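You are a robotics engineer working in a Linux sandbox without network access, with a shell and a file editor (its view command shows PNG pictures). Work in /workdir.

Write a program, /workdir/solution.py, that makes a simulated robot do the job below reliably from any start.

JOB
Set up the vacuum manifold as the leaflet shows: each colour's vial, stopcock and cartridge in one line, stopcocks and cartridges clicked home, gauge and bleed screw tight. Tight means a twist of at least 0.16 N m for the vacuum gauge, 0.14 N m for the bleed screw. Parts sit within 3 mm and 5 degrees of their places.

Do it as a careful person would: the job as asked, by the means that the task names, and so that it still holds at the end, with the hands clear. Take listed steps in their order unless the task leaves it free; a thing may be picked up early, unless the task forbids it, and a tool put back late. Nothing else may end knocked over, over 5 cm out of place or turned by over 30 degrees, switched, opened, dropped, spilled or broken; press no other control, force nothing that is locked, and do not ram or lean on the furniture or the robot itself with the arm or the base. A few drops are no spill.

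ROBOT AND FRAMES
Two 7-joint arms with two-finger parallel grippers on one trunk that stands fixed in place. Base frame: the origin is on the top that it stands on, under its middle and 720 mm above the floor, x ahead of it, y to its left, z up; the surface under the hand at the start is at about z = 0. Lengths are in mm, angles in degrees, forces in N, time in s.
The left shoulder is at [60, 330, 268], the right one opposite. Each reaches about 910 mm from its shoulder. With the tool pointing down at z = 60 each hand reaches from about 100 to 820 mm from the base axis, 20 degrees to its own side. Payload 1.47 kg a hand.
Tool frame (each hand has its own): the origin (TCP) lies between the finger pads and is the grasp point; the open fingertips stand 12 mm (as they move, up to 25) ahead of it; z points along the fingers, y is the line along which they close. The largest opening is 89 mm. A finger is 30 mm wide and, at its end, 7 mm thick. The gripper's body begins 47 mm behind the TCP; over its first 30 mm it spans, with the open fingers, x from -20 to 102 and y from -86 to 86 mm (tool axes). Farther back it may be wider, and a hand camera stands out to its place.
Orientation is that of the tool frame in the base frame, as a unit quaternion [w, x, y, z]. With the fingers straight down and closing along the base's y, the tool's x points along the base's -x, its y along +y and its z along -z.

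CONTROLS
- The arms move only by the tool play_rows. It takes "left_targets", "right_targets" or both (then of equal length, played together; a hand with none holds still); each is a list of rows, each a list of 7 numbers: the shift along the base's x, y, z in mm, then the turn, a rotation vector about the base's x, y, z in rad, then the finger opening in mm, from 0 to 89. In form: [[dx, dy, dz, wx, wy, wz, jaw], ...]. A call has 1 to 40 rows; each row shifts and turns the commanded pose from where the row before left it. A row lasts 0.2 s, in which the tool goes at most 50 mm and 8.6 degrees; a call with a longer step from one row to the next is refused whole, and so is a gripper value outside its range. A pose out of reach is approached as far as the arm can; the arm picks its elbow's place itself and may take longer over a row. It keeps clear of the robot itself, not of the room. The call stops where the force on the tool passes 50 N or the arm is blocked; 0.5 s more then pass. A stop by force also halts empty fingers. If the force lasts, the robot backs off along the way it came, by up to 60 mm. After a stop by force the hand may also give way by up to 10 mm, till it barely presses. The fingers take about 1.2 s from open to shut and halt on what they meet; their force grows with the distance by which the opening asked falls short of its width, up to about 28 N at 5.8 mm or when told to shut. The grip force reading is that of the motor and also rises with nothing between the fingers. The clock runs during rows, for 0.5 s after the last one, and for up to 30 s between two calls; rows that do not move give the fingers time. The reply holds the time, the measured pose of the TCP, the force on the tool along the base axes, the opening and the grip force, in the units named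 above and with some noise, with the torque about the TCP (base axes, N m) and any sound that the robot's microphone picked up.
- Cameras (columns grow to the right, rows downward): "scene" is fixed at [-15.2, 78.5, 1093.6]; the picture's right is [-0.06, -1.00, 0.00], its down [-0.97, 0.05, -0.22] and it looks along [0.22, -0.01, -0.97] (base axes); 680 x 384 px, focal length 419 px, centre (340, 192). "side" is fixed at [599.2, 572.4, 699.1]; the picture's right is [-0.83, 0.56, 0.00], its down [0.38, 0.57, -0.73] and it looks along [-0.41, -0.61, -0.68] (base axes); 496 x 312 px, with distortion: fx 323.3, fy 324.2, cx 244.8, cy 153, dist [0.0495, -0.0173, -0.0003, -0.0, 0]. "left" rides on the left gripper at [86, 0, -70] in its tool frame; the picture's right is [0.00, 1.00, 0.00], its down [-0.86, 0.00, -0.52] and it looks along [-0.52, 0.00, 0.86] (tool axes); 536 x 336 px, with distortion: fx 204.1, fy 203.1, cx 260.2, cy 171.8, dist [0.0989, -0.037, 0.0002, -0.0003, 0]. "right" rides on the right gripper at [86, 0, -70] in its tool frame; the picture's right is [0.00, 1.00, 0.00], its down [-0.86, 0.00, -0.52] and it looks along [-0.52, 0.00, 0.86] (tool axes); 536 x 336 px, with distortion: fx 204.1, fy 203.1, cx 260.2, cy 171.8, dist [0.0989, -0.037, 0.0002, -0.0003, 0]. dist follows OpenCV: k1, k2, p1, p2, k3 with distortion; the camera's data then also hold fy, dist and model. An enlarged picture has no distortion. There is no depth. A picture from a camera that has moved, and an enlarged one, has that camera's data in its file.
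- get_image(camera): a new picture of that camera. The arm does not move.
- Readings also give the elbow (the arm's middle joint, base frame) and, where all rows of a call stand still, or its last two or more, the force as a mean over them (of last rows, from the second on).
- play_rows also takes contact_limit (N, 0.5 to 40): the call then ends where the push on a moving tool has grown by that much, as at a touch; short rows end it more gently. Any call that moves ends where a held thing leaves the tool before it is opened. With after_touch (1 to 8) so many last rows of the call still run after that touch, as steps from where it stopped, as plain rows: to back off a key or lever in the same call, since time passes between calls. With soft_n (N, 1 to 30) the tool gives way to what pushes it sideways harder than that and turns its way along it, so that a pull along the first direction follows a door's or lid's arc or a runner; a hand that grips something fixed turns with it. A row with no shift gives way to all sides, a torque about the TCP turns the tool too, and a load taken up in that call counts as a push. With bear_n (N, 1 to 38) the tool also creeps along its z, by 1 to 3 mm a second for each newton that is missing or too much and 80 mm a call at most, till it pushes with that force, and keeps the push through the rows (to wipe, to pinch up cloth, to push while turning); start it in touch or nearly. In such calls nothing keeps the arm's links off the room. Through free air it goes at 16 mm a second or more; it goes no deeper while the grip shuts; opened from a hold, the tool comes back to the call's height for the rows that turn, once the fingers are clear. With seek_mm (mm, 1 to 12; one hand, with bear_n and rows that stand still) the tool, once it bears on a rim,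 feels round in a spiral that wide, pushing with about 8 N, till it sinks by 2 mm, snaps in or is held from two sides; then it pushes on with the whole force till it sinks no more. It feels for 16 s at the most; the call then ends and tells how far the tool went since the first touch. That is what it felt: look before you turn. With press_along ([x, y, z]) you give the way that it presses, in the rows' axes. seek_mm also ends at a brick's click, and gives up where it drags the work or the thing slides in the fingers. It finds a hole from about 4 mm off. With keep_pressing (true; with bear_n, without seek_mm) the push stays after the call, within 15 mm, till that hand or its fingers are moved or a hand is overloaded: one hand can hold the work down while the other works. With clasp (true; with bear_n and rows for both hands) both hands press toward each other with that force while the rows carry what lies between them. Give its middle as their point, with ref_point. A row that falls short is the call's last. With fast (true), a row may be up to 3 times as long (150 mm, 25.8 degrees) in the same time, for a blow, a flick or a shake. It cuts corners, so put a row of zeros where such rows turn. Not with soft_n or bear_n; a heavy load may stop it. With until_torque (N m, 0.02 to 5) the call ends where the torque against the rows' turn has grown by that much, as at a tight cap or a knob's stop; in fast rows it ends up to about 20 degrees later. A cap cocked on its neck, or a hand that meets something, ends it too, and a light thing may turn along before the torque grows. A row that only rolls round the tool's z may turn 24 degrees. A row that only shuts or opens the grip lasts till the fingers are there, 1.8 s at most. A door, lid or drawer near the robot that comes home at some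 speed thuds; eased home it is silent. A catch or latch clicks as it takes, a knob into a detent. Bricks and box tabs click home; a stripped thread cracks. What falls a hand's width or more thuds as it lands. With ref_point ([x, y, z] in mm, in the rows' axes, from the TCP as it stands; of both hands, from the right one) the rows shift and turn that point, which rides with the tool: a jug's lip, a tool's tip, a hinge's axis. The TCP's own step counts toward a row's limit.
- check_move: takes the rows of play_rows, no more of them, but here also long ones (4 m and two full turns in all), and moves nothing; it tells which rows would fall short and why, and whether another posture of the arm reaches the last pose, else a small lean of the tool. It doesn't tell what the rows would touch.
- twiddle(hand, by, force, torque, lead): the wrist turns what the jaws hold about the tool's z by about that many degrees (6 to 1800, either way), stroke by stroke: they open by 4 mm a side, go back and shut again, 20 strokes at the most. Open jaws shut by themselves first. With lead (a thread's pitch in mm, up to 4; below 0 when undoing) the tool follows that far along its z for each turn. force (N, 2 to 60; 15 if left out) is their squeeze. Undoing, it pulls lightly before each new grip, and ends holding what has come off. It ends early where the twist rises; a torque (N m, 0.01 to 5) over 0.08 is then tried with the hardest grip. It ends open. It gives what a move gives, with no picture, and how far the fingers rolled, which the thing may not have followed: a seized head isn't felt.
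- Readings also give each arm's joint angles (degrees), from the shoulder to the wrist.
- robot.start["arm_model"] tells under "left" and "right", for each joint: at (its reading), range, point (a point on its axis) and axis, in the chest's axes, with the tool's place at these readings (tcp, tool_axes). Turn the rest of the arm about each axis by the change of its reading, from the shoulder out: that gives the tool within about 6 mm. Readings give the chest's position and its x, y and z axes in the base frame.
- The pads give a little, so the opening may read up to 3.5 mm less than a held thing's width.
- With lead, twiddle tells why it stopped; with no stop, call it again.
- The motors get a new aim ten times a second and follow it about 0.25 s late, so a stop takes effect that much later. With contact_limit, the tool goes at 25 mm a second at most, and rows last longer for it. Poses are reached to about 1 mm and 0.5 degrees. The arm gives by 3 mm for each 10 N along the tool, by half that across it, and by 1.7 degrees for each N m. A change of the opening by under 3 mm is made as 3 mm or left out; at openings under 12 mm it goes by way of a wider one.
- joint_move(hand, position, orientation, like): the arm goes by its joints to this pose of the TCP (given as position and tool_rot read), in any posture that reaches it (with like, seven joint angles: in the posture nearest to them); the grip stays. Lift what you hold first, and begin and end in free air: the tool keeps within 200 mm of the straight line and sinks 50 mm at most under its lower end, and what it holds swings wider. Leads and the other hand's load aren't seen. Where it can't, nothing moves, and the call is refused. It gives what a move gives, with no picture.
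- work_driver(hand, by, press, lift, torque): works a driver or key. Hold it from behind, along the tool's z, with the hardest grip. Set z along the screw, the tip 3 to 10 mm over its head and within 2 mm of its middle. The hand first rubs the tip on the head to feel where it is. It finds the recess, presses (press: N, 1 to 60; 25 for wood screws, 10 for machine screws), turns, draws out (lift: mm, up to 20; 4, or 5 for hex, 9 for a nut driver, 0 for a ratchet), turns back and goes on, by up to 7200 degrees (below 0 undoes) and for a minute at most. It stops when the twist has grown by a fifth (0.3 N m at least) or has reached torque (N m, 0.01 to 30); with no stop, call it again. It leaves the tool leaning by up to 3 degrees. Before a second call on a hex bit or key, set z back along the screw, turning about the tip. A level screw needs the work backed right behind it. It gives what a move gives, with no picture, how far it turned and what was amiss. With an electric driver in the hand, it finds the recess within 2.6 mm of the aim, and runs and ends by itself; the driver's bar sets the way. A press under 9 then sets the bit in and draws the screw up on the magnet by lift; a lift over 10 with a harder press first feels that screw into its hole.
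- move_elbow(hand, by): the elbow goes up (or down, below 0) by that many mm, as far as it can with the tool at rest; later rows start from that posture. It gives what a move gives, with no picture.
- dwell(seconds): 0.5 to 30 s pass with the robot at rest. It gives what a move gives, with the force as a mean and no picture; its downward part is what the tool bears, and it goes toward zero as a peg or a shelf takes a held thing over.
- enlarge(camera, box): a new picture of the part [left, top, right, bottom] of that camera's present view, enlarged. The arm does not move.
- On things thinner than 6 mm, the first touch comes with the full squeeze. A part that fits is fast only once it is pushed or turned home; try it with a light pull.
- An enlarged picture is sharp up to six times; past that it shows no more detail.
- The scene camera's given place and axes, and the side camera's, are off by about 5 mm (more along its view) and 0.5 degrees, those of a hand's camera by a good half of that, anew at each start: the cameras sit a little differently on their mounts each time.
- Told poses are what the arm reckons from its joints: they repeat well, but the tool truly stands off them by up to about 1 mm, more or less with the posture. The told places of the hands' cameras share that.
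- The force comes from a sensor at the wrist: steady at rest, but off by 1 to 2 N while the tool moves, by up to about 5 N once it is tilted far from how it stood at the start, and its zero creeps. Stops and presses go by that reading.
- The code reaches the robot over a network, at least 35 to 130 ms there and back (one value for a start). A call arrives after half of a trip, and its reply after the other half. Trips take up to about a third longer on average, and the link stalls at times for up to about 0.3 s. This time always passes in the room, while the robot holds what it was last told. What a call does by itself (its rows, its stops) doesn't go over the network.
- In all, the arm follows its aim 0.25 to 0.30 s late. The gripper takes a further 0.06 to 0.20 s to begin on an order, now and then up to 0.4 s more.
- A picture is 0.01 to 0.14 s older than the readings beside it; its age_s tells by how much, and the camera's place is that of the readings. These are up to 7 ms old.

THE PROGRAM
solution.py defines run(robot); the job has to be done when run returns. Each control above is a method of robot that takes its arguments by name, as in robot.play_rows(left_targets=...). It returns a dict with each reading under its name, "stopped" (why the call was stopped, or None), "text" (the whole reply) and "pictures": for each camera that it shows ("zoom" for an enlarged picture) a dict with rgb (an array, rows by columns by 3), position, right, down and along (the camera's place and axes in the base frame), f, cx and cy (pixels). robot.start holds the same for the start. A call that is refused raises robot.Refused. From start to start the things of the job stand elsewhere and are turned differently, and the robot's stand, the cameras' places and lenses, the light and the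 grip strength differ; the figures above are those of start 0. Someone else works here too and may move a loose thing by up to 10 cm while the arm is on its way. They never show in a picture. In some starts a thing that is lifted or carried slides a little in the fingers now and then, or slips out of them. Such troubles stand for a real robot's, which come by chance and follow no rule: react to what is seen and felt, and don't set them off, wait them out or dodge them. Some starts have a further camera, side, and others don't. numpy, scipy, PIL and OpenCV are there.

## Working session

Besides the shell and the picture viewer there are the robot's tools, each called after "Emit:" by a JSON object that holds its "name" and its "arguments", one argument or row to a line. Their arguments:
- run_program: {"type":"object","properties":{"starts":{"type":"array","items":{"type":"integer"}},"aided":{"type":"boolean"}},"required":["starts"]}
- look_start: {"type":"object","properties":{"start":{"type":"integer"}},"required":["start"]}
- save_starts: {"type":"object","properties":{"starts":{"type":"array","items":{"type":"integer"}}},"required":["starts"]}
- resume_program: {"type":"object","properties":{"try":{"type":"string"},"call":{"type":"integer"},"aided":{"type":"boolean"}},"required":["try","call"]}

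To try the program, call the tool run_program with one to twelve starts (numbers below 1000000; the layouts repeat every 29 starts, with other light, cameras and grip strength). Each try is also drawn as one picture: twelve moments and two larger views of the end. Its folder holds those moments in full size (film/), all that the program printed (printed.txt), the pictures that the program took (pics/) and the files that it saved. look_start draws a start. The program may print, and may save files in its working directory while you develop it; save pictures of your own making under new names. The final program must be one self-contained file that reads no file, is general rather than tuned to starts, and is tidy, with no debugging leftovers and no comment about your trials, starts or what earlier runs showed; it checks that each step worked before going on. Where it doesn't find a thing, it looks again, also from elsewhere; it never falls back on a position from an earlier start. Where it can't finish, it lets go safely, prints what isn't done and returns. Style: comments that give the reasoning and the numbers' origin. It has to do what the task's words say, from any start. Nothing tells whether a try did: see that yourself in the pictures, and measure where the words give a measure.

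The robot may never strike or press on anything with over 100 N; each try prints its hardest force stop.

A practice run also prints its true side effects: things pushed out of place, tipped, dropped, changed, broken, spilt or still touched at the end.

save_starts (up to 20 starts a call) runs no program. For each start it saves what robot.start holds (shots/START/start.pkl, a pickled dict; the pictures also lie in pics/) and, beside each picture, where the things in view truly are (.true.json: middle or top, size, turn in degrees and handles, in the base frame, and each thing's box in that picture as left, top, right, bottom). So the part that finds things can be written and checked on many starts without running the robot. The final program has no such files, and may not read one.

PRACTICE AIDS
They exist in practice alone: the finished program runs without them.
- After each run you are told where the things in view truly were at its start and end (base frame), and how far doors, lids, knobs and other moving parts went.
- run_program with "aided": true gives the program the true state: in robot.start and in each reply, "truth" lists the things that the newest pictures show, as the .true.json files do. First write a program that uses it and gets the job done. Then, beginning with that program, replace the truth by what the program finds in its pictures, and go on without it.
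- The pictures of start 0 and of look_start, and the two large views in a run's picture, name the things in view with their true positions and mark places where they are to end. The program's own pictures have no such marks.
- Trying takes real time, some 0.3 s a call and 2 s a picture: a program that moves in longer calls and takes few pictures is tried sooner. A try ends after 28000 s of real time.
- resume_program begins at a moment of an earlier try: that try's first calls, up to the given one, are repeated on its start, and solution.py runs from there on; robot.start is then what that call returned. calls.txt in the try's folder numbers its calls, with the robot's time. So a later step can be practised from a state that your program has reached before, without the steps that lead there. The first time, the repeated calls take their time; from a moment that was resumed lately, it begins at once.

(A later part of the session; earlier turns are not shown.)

```bash
cd /workdir && ls -la . dev dev/src && cat dev/src/01_base.py dev/src/02_shapes.py
```

```text
.:
total 48
drwxr-xr-x  8 agent agent 4096 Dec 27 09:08 .
drwxr-xr-x 22 root  root  4096 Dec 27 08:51 ..
drwxr-xr-x  3 agent agent 4096 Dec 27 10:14 dev
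drwxr-xr-x  2 agent agent 4096 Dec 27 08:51 pics
drwxr-xr-x 15 agent agent 4096 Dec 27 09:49 runs
drwxr-xr-x 31 agent agent 4096 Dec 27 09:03 shots
-rw-r--r--  1 agent agent 7014 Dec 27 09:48 solution.py
drwxr-xr-x  3 agent agent 4096 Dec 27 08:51 start0
drwxr-xr-x  2 agent agent 4096 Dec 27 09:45 view

dev:
total 84
drwxr-xr-x 3 agent agent 4096 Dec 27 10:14 .
drwxr-xr-x 8 agent agent 4096 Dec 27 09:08 ..
-rw-r--r-- 1 agent agent  884 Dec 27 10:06 build.py
-rw-r--r-- 1 agent agent 1435 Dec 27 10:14 d1.py
-rw-r--r-- 1 agent agent 1419 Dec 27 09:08 e1.py
-rw-r--r-- 1 agent agent 1501 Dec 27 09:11 e2.py
-rw-r--r-- 1 agent agent 1563 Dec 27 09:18 e3.py
-rw-r--r-- 1 agent agent 1133 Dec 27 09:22 e4.py
-rw-r--r-- 1 agent agent 2644 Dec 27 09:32 e5.py
-rw-r--r-- 1 agent agent 3167 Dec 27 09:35 e6.py
-rw-r--r-- 1 agent agent  403 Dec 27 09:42 e7.py
-rw-r--r-- 1 agent agent 1153 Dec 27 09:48 e8.py
-rw-r--r-- 1 agent agent 2357 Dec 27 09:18 ekin.py
-rw-r--r-- 1 agent agent 3504 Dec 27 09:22 elib.py
-rw-r--r-- 1 agent agent 1349 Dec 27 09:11 geo.py
-rw-r--r-- 1 agent agent  969 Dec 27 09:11 kin0.py
-rwxr-xr-x 1 agent agent  106 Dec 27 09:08 mk.sh
-rw-r--r-- 1 agent agent  859 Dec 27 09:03 mont.py
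drwxr-xr-x 2 agent agent 4096 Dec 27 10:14 src
-rw-r--r-- 1 agent agent  918 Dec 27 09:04 truth.py
-rw-r--r-- 1 agent agent 1287 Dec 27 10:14 vt.py

dev/src:
total 84
drwxr-xr-x 2 agent agent  4096 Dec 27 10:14 .
drwxr-xr-x 3 agent agent  4096 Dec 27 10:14 ..
-rw-r--r-- 1 agent agent  2238 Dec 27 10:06 01_base.py
-rw-r--r-- 1 agent agent 10711 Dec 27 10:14 02_shapes.py
-rw-r--r-- 1 agent agent 11005 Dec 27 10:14 03_vision.py
-rw-r--r-- 1 agent agent 18904 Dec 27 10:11 04_robot.py
-rw-r--r-- 1 agent agent 22840 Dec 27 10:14 05_scout.py
-rw-r--r-- 1 agent agent  1252 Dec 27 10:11 09_dev.py
"""Set up the vacuum manifold in the leaflet's order: vials, lid, gauge and bleed screw,
stopcocks, cartridges.

Each thing is a small model of boxes and cylinders. The same models are fitted to the edges in
the hand cameras' pictures and keep the hands clear of the room. A part that stands is taken from
above and set in at once; one that lies is taken across its side and passed to the other hand,
which holds it from its top. Lengths are in mm, angles in degrees, forces in N.
"""
import itertools

import cv2
import numpy as np
from scipy.spatial.transform import Rotation

X, Y, Z = np.eye(3)


class Setback(Exception):
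    """A step did not work out; the part is looked for and tried anew."""


# ---------------------------------------------------------------------------------------------
# Poses, as 4 x 4 matrices
# ---------------------------------------------------------------------------------------------

def norm(v):
    return np.linalg.norm(v, axis=-1)


def unit(v):
    v = np.asarray(v, float)
    return v / np.maximum(norm(v), 1e-9)[..., None]


def turn(axis, degrees):
    return Rotation.from_rotvec(unit(axis) * np.radians(degrees)).as_matrix()


def angle(a, b):
    return np.degrees(np.arccos(np.clip(np.sum(unit(a) * unit(b), -1), -1, 1)))


def frame(origin=(0, 0, 0), axes=np.eye(3)):
    pose = np.eye(4)
    pose[:3, :3], pose[:3, 3] = axes, origin
    return pose


def inverse(pose):
    return frame(-pose[:3, :3].T @ pose[:3, 3], pose[:3, :3].T)


def place(pose, points):
    return np.asarray(points, float) @ pose[:3, :3].T + pose[:3, 3]


def shifted(pose, step):
    return frame(pose[:3, 3] + step, pose[:3, :3])


def axes_along(z, x=(0.8, 0.6, 0.01)):
    """Axes with this z and with their x as near to the given one as can be."""
    y = unit(np.cross(z, x))
    return np.stack([np.cross(y, unit(z)), y, unit(z)], 1)


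def pointing_down(yaw, lean=0):
    """Tool axes. At yaw 0 the camera is on the robot's side; a lean lifts the camera's side."""
    return turn(Z, yaw) @ np.diag([-1.0, 1, -1]) @ turn(Y, lean)


def levelled(pose, height):
    """The pose stood upright at this height, with its heading kept."""
    return frame([*pose[:2, 3], height], axes_along(Z, pose[:3, 0]))


# ---------------------------------------------------------------------------------------------
# Shapes
# ---------------------------------------------------------------------------------------------

COLOURS = ("red", "yellow", "green", "blue")
LOOKS = COLOURS + ("white", "dark", "any")      # how a solid stands out from what is behind it

# Which stretch of a rim shows as an edge: where it bounds the solid's outline, where it faces
# the camera (a painted band's end), or wherever it is in sight (a face unlike its sides).
OUTLINE, NEAR, WHOLE = range(3)


class Solid:
    """A box, or a cylinder along z, in its thing's frame."""

    def __init__(self, x, y, z, look=None, rims=(OUTLINE, OUTLINE), round_=False, clear=False):
        low, high = np.array([x, y, z], float).T
        self.middle, self.half = (low + high) / 2, (high - low) / 2
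        self.look, self.rims, self.round, self.clear = look, rims, round_, clear

    def distance(self, points):
        """Signed distance from the surface, below 0 inside."""
        q = np.abs(points - self.middle)
        if self.round:
            q = np.stack([np.hypot(q[..., 0], q[..., 1]), q[..., 2]], -1) - self.half[1:]
        else:
            q = q - self.half
        return norm(np.maximum(q, 0)) + np.minimum(q.max(-1), 0)

    def crossing(self, points, rays):
        """Where each line enters and leaves; 0.3 mm is shaved off so that own edges miss."""
        p, half = points - self.middle, np.maximum(self.half - 0.3, 1e-3)
        rays = np.where(np.abs(rays) < 1e-6, 1e-6, rays)
        ends = (-half - p) / rays, (half - p) / rays
        enter, leave = np.minimum(*ends).max(-1), np.maximum(*ends).min(-1)
        if self.round:
            a = (rays[:, :2] ** 2).sum(1)
            b = (p[:, :2] * rays[:, :2]).sum(1) / a
            chord = np.sqrt(np.maximum(b * b - ((p[:, :2] ** 2).sum(1) - half[0] ** 2) / a, 0))
            enter, leave = np.maximum(enter, -b - chord), np.minimum(leave, -b + chord)
        return enter, leave

    def surface(self, spacing):
        counts = np.ceil(2 * self.half / spacing).astype(int) + 1
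        grid = np.array(list(itertools.product(*[np.linspace(-1, 1, n) for n in counts])))
        grid = grid[np.abs(grid).max(1) > 0.999]
        if self.round:
            grid[:, :2] = unit(grid[:, :2]) * np.abs(grid[:, :2]).max(1, keepdims=True)
        return self.middle + grid * self.half

    def edges(self):
        """Edge samples: point, tangent, the two faces' normals, the outward way, the rule."""
        def spread(half):
            count = int(np.clip(half / 2, 1, 10))
            return (np.arange(count) + 0.5) / count * 2 * half - half

        def around(count):
            return [turn(Z, 360 * k / count)[:, 0] for k in range(count)]

        if self.round:
            radius, half = self.half[1:]
            walls = [(r * radius, r) for r in around(int(np.clip(2 * radius, 6, 30)))]
            posts = [(r * radius, turn(Z, -7.5) @ r, turn(Z, 7.5) @ r) for r in around(24)]
        else:
            half, sides = self.half[2], [X, Y, -X, -Y]
            walls = [(n * self.half + t * s, n) for n, t in zip(sides, sides[1:] + sides)
                     for s in spread(abs(t @ self.half))]
            posts = [((a + b) * self.half, a, b) for a, b in zip(sides, sides[1:] + sides)]
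        for end, rule in zip((-Z, Z), self.rims):
            for point, normal in walls if rule is not None else ():
                out = {OUTLINE: normal + end, NEAR: end, WHOLE: normal}[rule]
                yield self.middle + point + end * half, np.cross(Z, normal), normal, end, out, rule
        for point, a, b in posts if half > 1.5 else ():
            for s in spread(half):
                yield self.middle + point + s * Z, Z, a, b, a + b, OUTLINE


def cylinder(radius, z, look=None, rims=(OUTLINE, OUTLINE), at=(0, 0), clear=False):
    x, y = ((c - radius, c + radius) for c in at)
    return Solid(x, y, z, look, rims, True, clear)


class Shape:
    """Solids that move as one."""

    def __init__(self, *solids):
        self.solids = solids
        corners = np.array([s.middle + k * s.half for s in solids for k in (-1, 1)])
        self.middle = (corners.min(0) + corners.max(0)) / 2
        self.radius = norm(corners.max(0) - self.middle)
        rows = [(*e, LOOKS.index(s.look)) for s in solids if s.look for e in s.edges()]
        self.edges = [np.array(column) for column in zip(*rows)]

    def distance(self, points):
        return np.min([s.distance(points) for s in self.solids], 0)

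    def surface(self, spacing):
        return np.concatenate([s.surface(spacing) for s in self.solids])

    def hides(self, points, rays, looks):
        """No edge shows behind a solid, nor in front of one of its own colour."""
        hidden = np.zeros(len(points), bool)
        for solid in self.solids:
            if not solid.clear:
                enter, leave = solid.crossing(points, rays)
                alike = solid.look in COLOURS and looks == LOOKS.index(solid.look)
                hidden |= (enter < leave) & ((leave > 0) | alike)
        return hidden


class Thing:
    def __init__(self, name, shape, pose=None):
        self.name, self.shape, self.pose = name, shape, pose

    @property
    def middle(self):
        return place(self.pose, self.shape.middle)

    def distance(self, points):
        return self.shape.distance(place(inverse(self.pose), points))


# All sizes below were measured in pictures. The tank and the lid share one frame: x runs from the
# gauge's end to the bleed screw's, y toward the handle, and the places lie in one line 6 mm off
# the middle, 42 mm apart.
LINE = {name: np.array([42.0 * k - 105, -6, 0])
        for k, name in enumerate(("gauge",) + COLOURS + ("bleed",))}
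RING_HEIGHT = 41
LID_HEIGHT = 86         # the tank is 92 high and the lid's skirt sinks 6 into it
PORT_HEIGHT = 25        # over the lid's underside

TANK = Shape(
    *[Solid((-122, 122), y, (0, 92), clear=True) for y in ((-38, -35), (35, 38))],
    *[Solid(x, (-38, 38), (0, 92), clear=True) for x in ((-122, -119), (119, 122))],
    Solid((-92, 92), (-29, 17), (0, RING_HEIGHT)),
    *[cylinder(16, (RING_HEIGHT,) * 2, c, (None, WHOLE), LINE[c][:2]) for c in COLOURS])
LID = Shape(
    Solid((-118, 118), (-34, 34), (0, 6)),
    Solid((-125, 125), (-41, 41), (6, 14), "white", (None, OUTLINE)),
    Solid((-19, 19), (26, 36), (14, 38)),
    cylinder(9.5, (14, PORT_HEIGHT), "yellow", at=LINE["gauge"][:2]),
    cylinder(8, (14, PORT_HEIGHT), "dark", at=LINE["bleed"][:2]),
    *[cylinder(7.5, (14, PORT_HEIGHT), c, at=LINE[c][:2]) for c in COLOURS])
FITTINGS_HOLDER = Shape(Solid((-85, 85), (-95, 95), (0, 16), "dark"))
VIAL_HOLDER = Shape(Solid((-95, 95), (-20, 20), (0, 25), "dark"))
# A leaflet's frame lies in its face, with x along the foot and y up the slope.
LEAFLET = Shape(Solid((-210, 210), (0, 298), (0, 0), "white", (None, WHOLE)),
                Solid((-215, 215), (0, 303), (-130, 0), clear=True))
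LEAFLET_SLOPE = 63


class Part(Thing):
    """A part that is set in. Its frame starts at its lower tip, with z up its axis.

    length: from tip to top.
    spot:   how far up the axis the patch lies by which it is noticed in a picture.
    rests:  the ways it can rest on a table: its axes, and the tip's height.
    waist:  the stretch of the axis to hold it across, and its width there.
    head:   how deep the fingers reach over its top, and its width there.
    seat:   the tip's height over the table when it is home.
    """

    def __init__(self, kind, colour=None):
        self.kind, self.colour = kind, colour
        self.line = LINE[colour or kind] if kind != "lid" else np.zeros(3)
        self.leads = []
        upright, upside_down = np.eye(3), turn(X, 180)
        if kind == "vial":
            shape = Shape(cylinder(7.8, (0, 34), clear=True),
                          cylinder(7.8, (34, 46), "any", (None, None), clear=True),
                          cylinder(8, (46, 71), colour, (OUTLINE, None)),
                          cylinder(7.9, (72, 74), "any", (None, WHOLE), clear=True))
            self.length, self.spot, self.seat = 74, 59, 8
            self.rests = [(upright, 5), (turn(X, 90), 8)]
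            self.waist, self.head = (8, 70, 16), (17, 16)
        elif kind == "stopcock":
            shape = Shape(cylinder(2, (0, 7), colour, (OUTLINE, None)),
                          cylinder(6.5, (7, 28), colour),
                          Solid((6.5, 9), (-2.5, 2.5), (11, 17)),
                          Solid((9, 11.6), (-2.5, 2.5), (8.5, 24.5), "white"))
            self.length, self.spot, self.seat = 28, 16.5, 104
            # It rolls until the lever meets the table, 20 degrees below the level.
            self.rests = [(turn(X, 90) @ turn(Z, roll), 6.5) for roll in (-20, 200)]
            self.waist, self.head = (8, 27, 18), (8, 18)
        elif kind == "cartridge":
            shape = Shape(cylinder(2, (0, 7), "white", (OUTLINE, None)),
                          cylinder(5, (7, 12)),
                          cylinder(7.75, (12, 35), "white", (None, None)),
                          cylinder(8, (35, 67), colour, (NEAR, NEAR)),
                          cylinder(7.75, (67, 70.5)),
                          cylinder(10.5, (70.5, 73), "white"))
            self.length, self.spot, self.seat = 73, 51, 125
            self.rests = [(turn(X, 87.3), 7.2), (upside_down, 73)]
            self.waist, self.head = (13, 68, 16), (15, 21)
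        elif kind == "gauge":
            shape = Shape(cylinder(4.5, (0, 9), "yellow", (OUTLINE, None)),
                          cylinder(8, (9, 17), "yellow", (OUTLINE, None)),
                          cylinder(20, (17, 36.5), "dark", (OUTLINE, None)),
                          cylinder(19.2, (36.5, 37), "white", (None, WHOLE)))
            self.length, self.spot, self.seat = 37, 32, 103.5
            self.rests = [(upright, 0), (turn(X, 90), 20), (upside_down, 37)]
            self.waist, self.head = (17, 37, 40), (13, 40)
        elif kind == "bleed":
            shape = Shape(cylinder(3.5, (0, 10), "any", (OUTLINE, None)),
                          cylinder(7.5, (10, 18), "any", (WHOLE, None)),
                          cylinder(12.3, (18, 30), "any", (WHOLE, WHOLE)))
            self.length, self.spot, self.seat = 30, 26, 103.5
            self.rests = [(upright, 0), (turn(X, 90), 12.3), (turn(X, 63), 3), (upside_down, 30)]
            self.waist, self.head = (18, 30, 25), (11, 25)
        else:
            shape, self.seat = LID, LID_HEIGHT
        titles = {"gauge": "vacuum gauge", "bleed": "bleed screw", "lid": "manifold lid"}
        super().__init__(titles.get(kind, f"{colour} {kind}"), shape)
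```

```bash
cd /workdir && cat dev/src/03_vision.py dev/src/09_dev.py dev/build.py dev/d1.py
```

```text
# ---------------------------------------------------------------------------------------------
# Pictures, and fitting shapes to them
# ---------------------------------------------------------------------------------------------

def feature(rgb, look):
    """How much each pixel has this look, scaled so that a sure edge steps by about 1 or more."""
    r, g, b = rgb[..., 0], rgb[..., 1], rgb[..., 2]
    if look == "white":
        return np.log(np.minimum(np.minimum(r, g), b) + 12) / 0.12
    if look == "dark":
        return np.log(g + 12) / -0.12
    if look == "any":
        # Bare steel may match the bench in brightness, yet differ from it in tint.
        return (np.log(g + 12) + 1j * np.log((b + 12) / (r + 12))) / 0.05
    excess = {"red": lambda: (r - np.maximum(g, b) - 0.6 * np.abs(g - b)) / (r + 15) / 0.45,
              "yellow": lambda: (np.minimum(r, g) - b) / (np.maximum(r, g) + 15) / 0.5,
              "green": lambda: (g - np.maximum(r, b)) / (g + 15) / 0.35,
              "blue": lambda: (b - np.maximum(r, g)) / (b + 15) / 0.45}[look]()
    return 3 * np.clip(excess, 0, 1)


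class View:
    """An enlarged picture, which has no distortion, or several from one spot joined into one."""

    def __init__(self, pictures, camera):
        first = pictures[0]
        self.camera, self.f = camera, first["f"]
        self.told = frame(first["position"], Rotation.from_matrix(
            np.array([first["right"], first["down"], first["along"]]).T).as_matrix())
        # Each picture's corners, in pixels of the first one and from the optical axis.
        spans = [(np.array([(0, 0), p["rgb"].shape[1::-1]]) - (p["cx"], p["cy"])) * self.f / p["f"]
                 for p in pictures]
        self.centre = -np.min(spans, (0, 1))
        self.size = tuple(np.round(np.max(spans, (0, 1)) + self.centre).astype(int))
        self.rgb = np.full((*self.size[::-1], 3), np.median(first["rgb"], (0, 1)), np.float32)
        for picture, span in zip(pictures, spans):
            scale = self.f / picture["f"]
            warp = np.c_[np.eye(2) * scale, span[0] + self.centre + (scale - 1) / 2]
            cv2.warpAffine(picture["rgb"].astype(np.float32), warp, self.size, self.rgb,
                           borderMode=cv2.BORDER_TRANSPARENT)
        self.rgb = cv2.GaussianBlur(self.rgb, (0, 0), 0.7) * camera.balance(self.rgb)

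    @property
    def pose(self):
        return self.told @ self.camera.correction

    @property
    def eye(self):
        return self.pose[:3, 3]

    def pixel(self, points):
        p = place(inverse(self.pose), points)
        return self.f * p[..., :2] / np.maximum(p[..., 2:], 1) + self.centre - 0.5

    def shows(self, points):
        uv = self.pixel(points)
        return ((uv > 2) & (uv < np.array(self.size) - 3)).all(-1)

    def ray(self, pixel):
        return self.pose[:3, :3] @ unit([*(np.asarray(pixel) + 0.5 - self.centre), self.f])

    def at_height(self, ray, height):
        return self.eye + ray * (height - self.eye[2]) / min(ray[2], -1e-3)

    def sample(self, uv):
        uv = uv.astype(np.float32)      # OpenCV takes under 32768 rows at a time
        return np.concatenate([cv2.remap(self.rgb, uv[k:k + 30000], None, cv2.INTER_LINEAR,
                                         borderMode=cv2.BORDER_REPLICATE)
                               for k in range(0, len(uv), 30000)])

    def patches(self, colour):
        """Rays to the patches of a colour that have the size of a part, a port or a ring."""
        mask = (feature(self.rgb, colour) > 1.4).astype(np.uint8)
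        _, _, stats, centres = cv2.connectedComponentsWithStats(mask)
        rays = []
        for area, centre in zip(stats[1:, 4], centres[1:]):
            ray = self.ray(centre)
            depth = (self.at_height(ray, 20) - self.eye) @ self.pose[:3, 2]
            if ray[2] < -0.3 and 50 < area * (depth / self.f) ** 2 < 2500:
                rays.append(ray)
        return rays

    def outlines(self, solid, look, area, cell, yaws=(0,), count=6, sides=None):
        """Level poses at which the solid's upper rim matches edges best, by a matched filter."""
        height = solid.middle[2] + solid.half[2]
        x, y = (np.arange(low, high, cell) for low, high in area)
        ground = np.stack([*np.meshgrid(x, y, indexing="ij"), np.full((len(x), len(y)), height)], -1)
        level = feature(cv2.GaussianBlur(self.sample(self.pixel(ground)), (0, 0), 0.8), look)
        # Slopes as complex numbers; squared, they lose their sign, for rims of no known contrast.
        power = 2 if look == "any" else 1
        slopes = [2 * (np.gradient(c, axis=0) + 1j * np.gradient(c, axis=1))
                  for c in (level.real, level.imag)]
        field = sum(s ** power for s in slopes)
        field = field / (np.abs(field) + 0.5) * self.shows(ground)
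        flat = Solid(*[(-h, h) for h in solid.half], rims=(None, WHOLE), round_=solid.round)
        rim = [(e[0], e[2]) for e in flat.edges() if e[5] == WHOLE and (sides is None or sides(e[2]))]
        reach = int(norm(solid.half[:2]) / cell) + 2
        best, heading = np.zeros((2, len(x), len(y)))
        for yaw in yaws:
            kernel = np.zeros((2 * reach + 1,) * 2, complex)
            for point, normal in rim:
                i, j = np.round((turn(Z, yaw) @ point)[:2] / cell).astype(int) + reach
                kernel[i, j] += complex(*(turn(Z, yaw) @ -normal)[:2]) ** power / len(rim)
            match = sum(cv2.filter2D(np.float32(part(field)), -1, np.float32(part(kernel)),
                                     borderType=cv2.BORDER_CONSTANT) for part in (np.real, np.imag))
            heading[match > best] = yaw
            best = np.maximum(best, match)
        poses = []
        for _ in range(count):
            i, j = np.unravel_index(best.argmax(), best.shape)
            if best[i, j] < 0.2:
                break
            poses.append(frame([x[i], y[j], 0], turn(Z, heading[i, j])))
            best[max(i - reach // 2, 0):i + reach // 2, max(j - reach // 2, 0):j + reach // 2] = 0
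        return poses


def find_edges(view, shape, poses, reach, screens=()):
    """Look for the shape's edges within reach of where each pose puts them.

    Gives, for each edge sample in sight: the pose's number, the point, the way across the edge,
    how far that way the picture's edge lies (mm), how sure it is (0 to 1), and the search's step.
    Last come the pose numbers of the samples that the screens hide or the picture misses.
    """
    points, tangents, face_a, face_b, outward, rules, looks = shape.edges
    axes, origins = poses[:, :3, :3], poses[:, :3, 3]
    eyes = np.einsum("hji,hj->hi", axes, view.eye - origins)
    a, b = (eyes @ n.T > (points * n).sum(1) for n in (face_a, face_b))
    h, i = np.nonzero(np.choose(rules, [a ^ b, a, a | b]))
    rays = unit(eyes[h] - points[i])
    world = np.einsum("nij,nj->ni", axes[h], points[i]) + origins[h]
    bare, seen = ~shape.hides(points[i], rays, looks[i]), view.shows(world)
    for screen in screens:
        sight = unit(view.eye - origins[0])
        if norm(np.cross(screen.middle - origins[0], sight)) < screen.shape.radius + 2 * shape.radius:
            local = inverse(screen.pose)
            seen &= ~screen.shape.hides(place(local, world), unit(view.eye - world) @ local[:3, :3].T, looks[i])
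    missed, seen = h[bare & ~seen], bare & seen
    h, i, rays, world = h[seen], i[seen], rays[seen], world[seen]
    if not len(h):
        return h, world, world, *np.zeros((3, 0)), missed
    across = unit(np.cross(tangents[i], rays))
    across *= np.sign((across * outward[i]).sum(1))[:, None]
    across = np.einsum("nij,nj->ni", axes[h], across)
    uv = view.pixel(world)
    per_mm = view.pixel(world + across) - uv
    step = np.maximum(reach / 4, 1.1 / np.maximum(norm(per_mm), 0.1))
    rgb = view.sample(uv[:, None] + np.arange(-5, 6)[:, None] * (per_mm * step[:, None])[:, None])
    drop = np.zeros((len(h), 9))
    for k in np.unique(looks[i]):
        level = feature(rgb[looks[i] == k], LOOKS[k])
        change = level[:, :-2] - level[:, 2:]
        drop[looks[i] == k] = np.abs(change) if LOOKS[k] == "any" else np.maximum(change, 0)
    # Take the nearest clear peak, so that a strong edge close by doesn't draw a faint one away.
    offsets = np.arange(-4, 5)
    padded = np.pad(drop, ((0, 0), (1, 1)))
    peaks = (drop >= padded[:, :-2]) & (drop >= padded[:, 2:])
    pick = (peaks * np.tanh(drop / 1.5) * (1 - 0.03 * offsets ** 2)).argmax(1)
    left, peak, right = (padded[np.arange(len(h)), pick + k] for k in range(3))
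    fine = 0.5 * (right - left) / np.maximum(2 * peak - left - right, 1e-6)
    return h, world, across, (offsets[pick] + fine) * step, np.minimum(peak, 1), step, missed


FREE = (30, 30, 30, 40, 40, 40)             # how far a fit may stray: mm along, degrees round x, y, z
LEVEL = (30, 30, 0.05, 0.05, 0.05, 40)      # for what rests on the table


def fit(views, shape, poses, stray=FREE, axes=np.eye(3), screens=(), reaches=(5, 5, 3, 2, 1.2)):
    """Move all these poses till the shape's edges lie on the pictures'; gives (score, pose).

    The score is the share of the edges that are met. stray is meant along and round axes.
    """
    poses = np.array(poses, float).reshape(-1, 4, 4)
    both = np.kron(np.eye(2), axes)
    prior = both @ np.diag(np.r_[stray[:3], np.radians(stray[3:])] ** -2.0) @ both.T
    strayed = np.zeros((len(poses), 6))
    for stage, reach in enumerate((*reaches, 1.2)):
        count = len(poses)
        middles = poses[:, :3, :3] @ shape.middle + poses[:, :3, 3]
        h, points, across, offset, sure, step, missed = map(
            np.concatenate, zip(*[find_edges(v, shape, poses, reach, screens) for v in views]))
        met = sure ** 2 / (1 + (offset / np.maximum(step, 0.45)) ** 4)
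        # A pose that leaves few edges in sight is marked down, or it would win too easily.
        score = np.bincount(h, met, count) / (
            np.bincount(h, minlength=count) + 0.25 * np.bincount(missed, minlength=count) + 3 * len(views))
        if stage == len(reaches):
            return score.max(), poses[score.argmax()]
        # Neighbouring samples err alike, so each counts as good to a few steps only.
        weight = sure ** 2 / (1 + (offset / (2 * step)) ** 2) ** 2 / (2 * step) ** 2
        slope = np.c_[across, np.cross(points - middles[h], across)]
        sums = np.zeros((count, 6, 7))
        np.add.at(sums, h, (weight[:, None] * slope)[:, :, None] * np.c_[slope, offset][:, None])
        move = np.linalg.solve(sums[:, :, :6] + prior, sums[:, :, 6:] - prior @ strayed[..., None])[..., 0]
        strayed += move
        poses[:, :3, :3] = Rotation.from_rotvec(move[:, 3:]).as_matrix() @ poses[:, :3, :3]
        poses[:, :3, 3] = middles + move[:, :3] - poses[:, :3, :3] @ shape.middle
        if stage >= 1:      # carry only the better half on
            keep = np.argsort(-score)[:max(4, count // 2)]
            poses, strayed = poses[keep], strayed[keep]

# DEV<
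LOGFILE = None
def note(*a):
    global LOGFILE
    if LOGFILE is None: LOGFILE = open('log.txt', 'w')
    def f(x):
        if isinstance(x, np.ndarray):
            if x.shape == (4, 4): return '[%s z%s x%s]' % (np.round(x[:3, 3], 1).tolist(), np.round(x[:3, 2], 3).tolist(), np.round(x[:3, 0], 2).tolist())
            return np.round(x, 2).tolist()
        return round(float(x), 2) if isinstance(x, (float, np.floating)) else x
    print(*[f(x) for x in a], file=LOGFILE, flush=True)
def trace(arm, control, arguments, reply):
    extra = [l for l in reply['text'].split('\n') if not l.startswith(('left_', 'right_', 'chest', 'time', 'truth', 'left joints', 'right joints'))]
    if control == 'check_move':
        if 'short' in reply['text']: note('   .', arm.name, control, extra)
        return
    opts = {k: v for k, v in arguments.items() if not k.endswith('targets') and k not in ('hand', 'position', 'orientation', 'like')}
    if 'like' in arguments: opts['dq'] = round(float(np.abs(arm.read('joint angles') - arguments['like']).max()), 1)
    note('   .', '%.1f' % reply.get('time', 0), arm.name[0], control[:5], opts or '', arm.read('position'), 'F', arm.read('ft_force'), 'gap', arm.gap, [e[:150] for e in extra] or '')
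# DEV>
"""build.py [final] [extra files...] -> /workdir/solution.py"""
import sys,glob,re
def source(final=False,extra=(),upto=None):
    out=[]
    for f in sorted(glob.glob('/workdir/dev/src/*.py'))+list(extra):
        if upto and f.split('/')[-1][:2].isdigit() and int(f.split('/')[-1][:2])>upto: continue
        out.append(open(f).read())
    s=''.join(out)
    if final:
        s=re.sub(r'(?ms)^[ ]*# DEV<.*?# DEV>\n','',s)
        s=re.sub(r'(?m)^.*# DEV$\n','',s)
        s=re.sub(r'\n{4,}','\n\n\n',s).rstrip()+'\n'
    return s
def load(upto=None):
    import types
    src=source(upto=upto); open('/tmp/sol_dev.py','w').write(src)
    m=types.ModuleType('sol'); exec(compile(src,'/tmp/sol_dev.py','exec'),m.__dict__); return m
if __name__=='__main__':
    a=sys.argv[1:]; final='final' in a
    open('/workdir/solution.py','w').write(source(final,[x for x in a if x!='final']))
def run(robot):
    import time
    room, readings = Room(), dict(robot.start)
    arms = [Arm(robot, n, room, readings) for n in ("left", "right")]
    arms[0].other, arms[1].other = arms[1], arms[0]
    sc = Scout(room, arms); t0 = time.time()
    import pickle
    VIEWS = []
    oldinit = View.__init__
    def init(self, pictures, camera):
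        oldinit(self, pictures, camera); VIEWS.append((camera.arm.name, [float(p['cx']) for p in pictures]))
    View.__init__ = init
    sc.survey(); note('SURVEYED', time.time() - t0, time.process_time())
    out = dict(tank=sc.tank.pose, corr={a.name: a.camera.correction for a in arms}, gains={a.name: a.camera.gains for a in arms},
               furniture=[t.pose for t in sc.holders + sc.leaflets], lead={p.name: p.pose for p in sc.parts + [sc.lid]}, exact={}, views=VIEWS, nsurvey=len(VIEWS), used={})
    for part in [sc.lid] + sc.parts:
        n = len(VIEWS)
        arm = arms[0] if part.pose is None or part.pose[1, 3] > 0 else arms[1]
        if part.pose is not None and norm((part.middle - arm.shoulder)[:2]) < 170 and norm((part.middle - arm.other.shoulder)[:2]) < 720: arm = arm.other
        try:
            sc.examine(part, arm); out['exact'][part.name] = part.pose
        except Setback as e:
            print(e)
        out['used'][part.name] = (n, len(VIEWS))
        pickle.dump(out, open('out.pkl', 'wb'))
    note('DONE', time.time() - t0, time.process_time())
```

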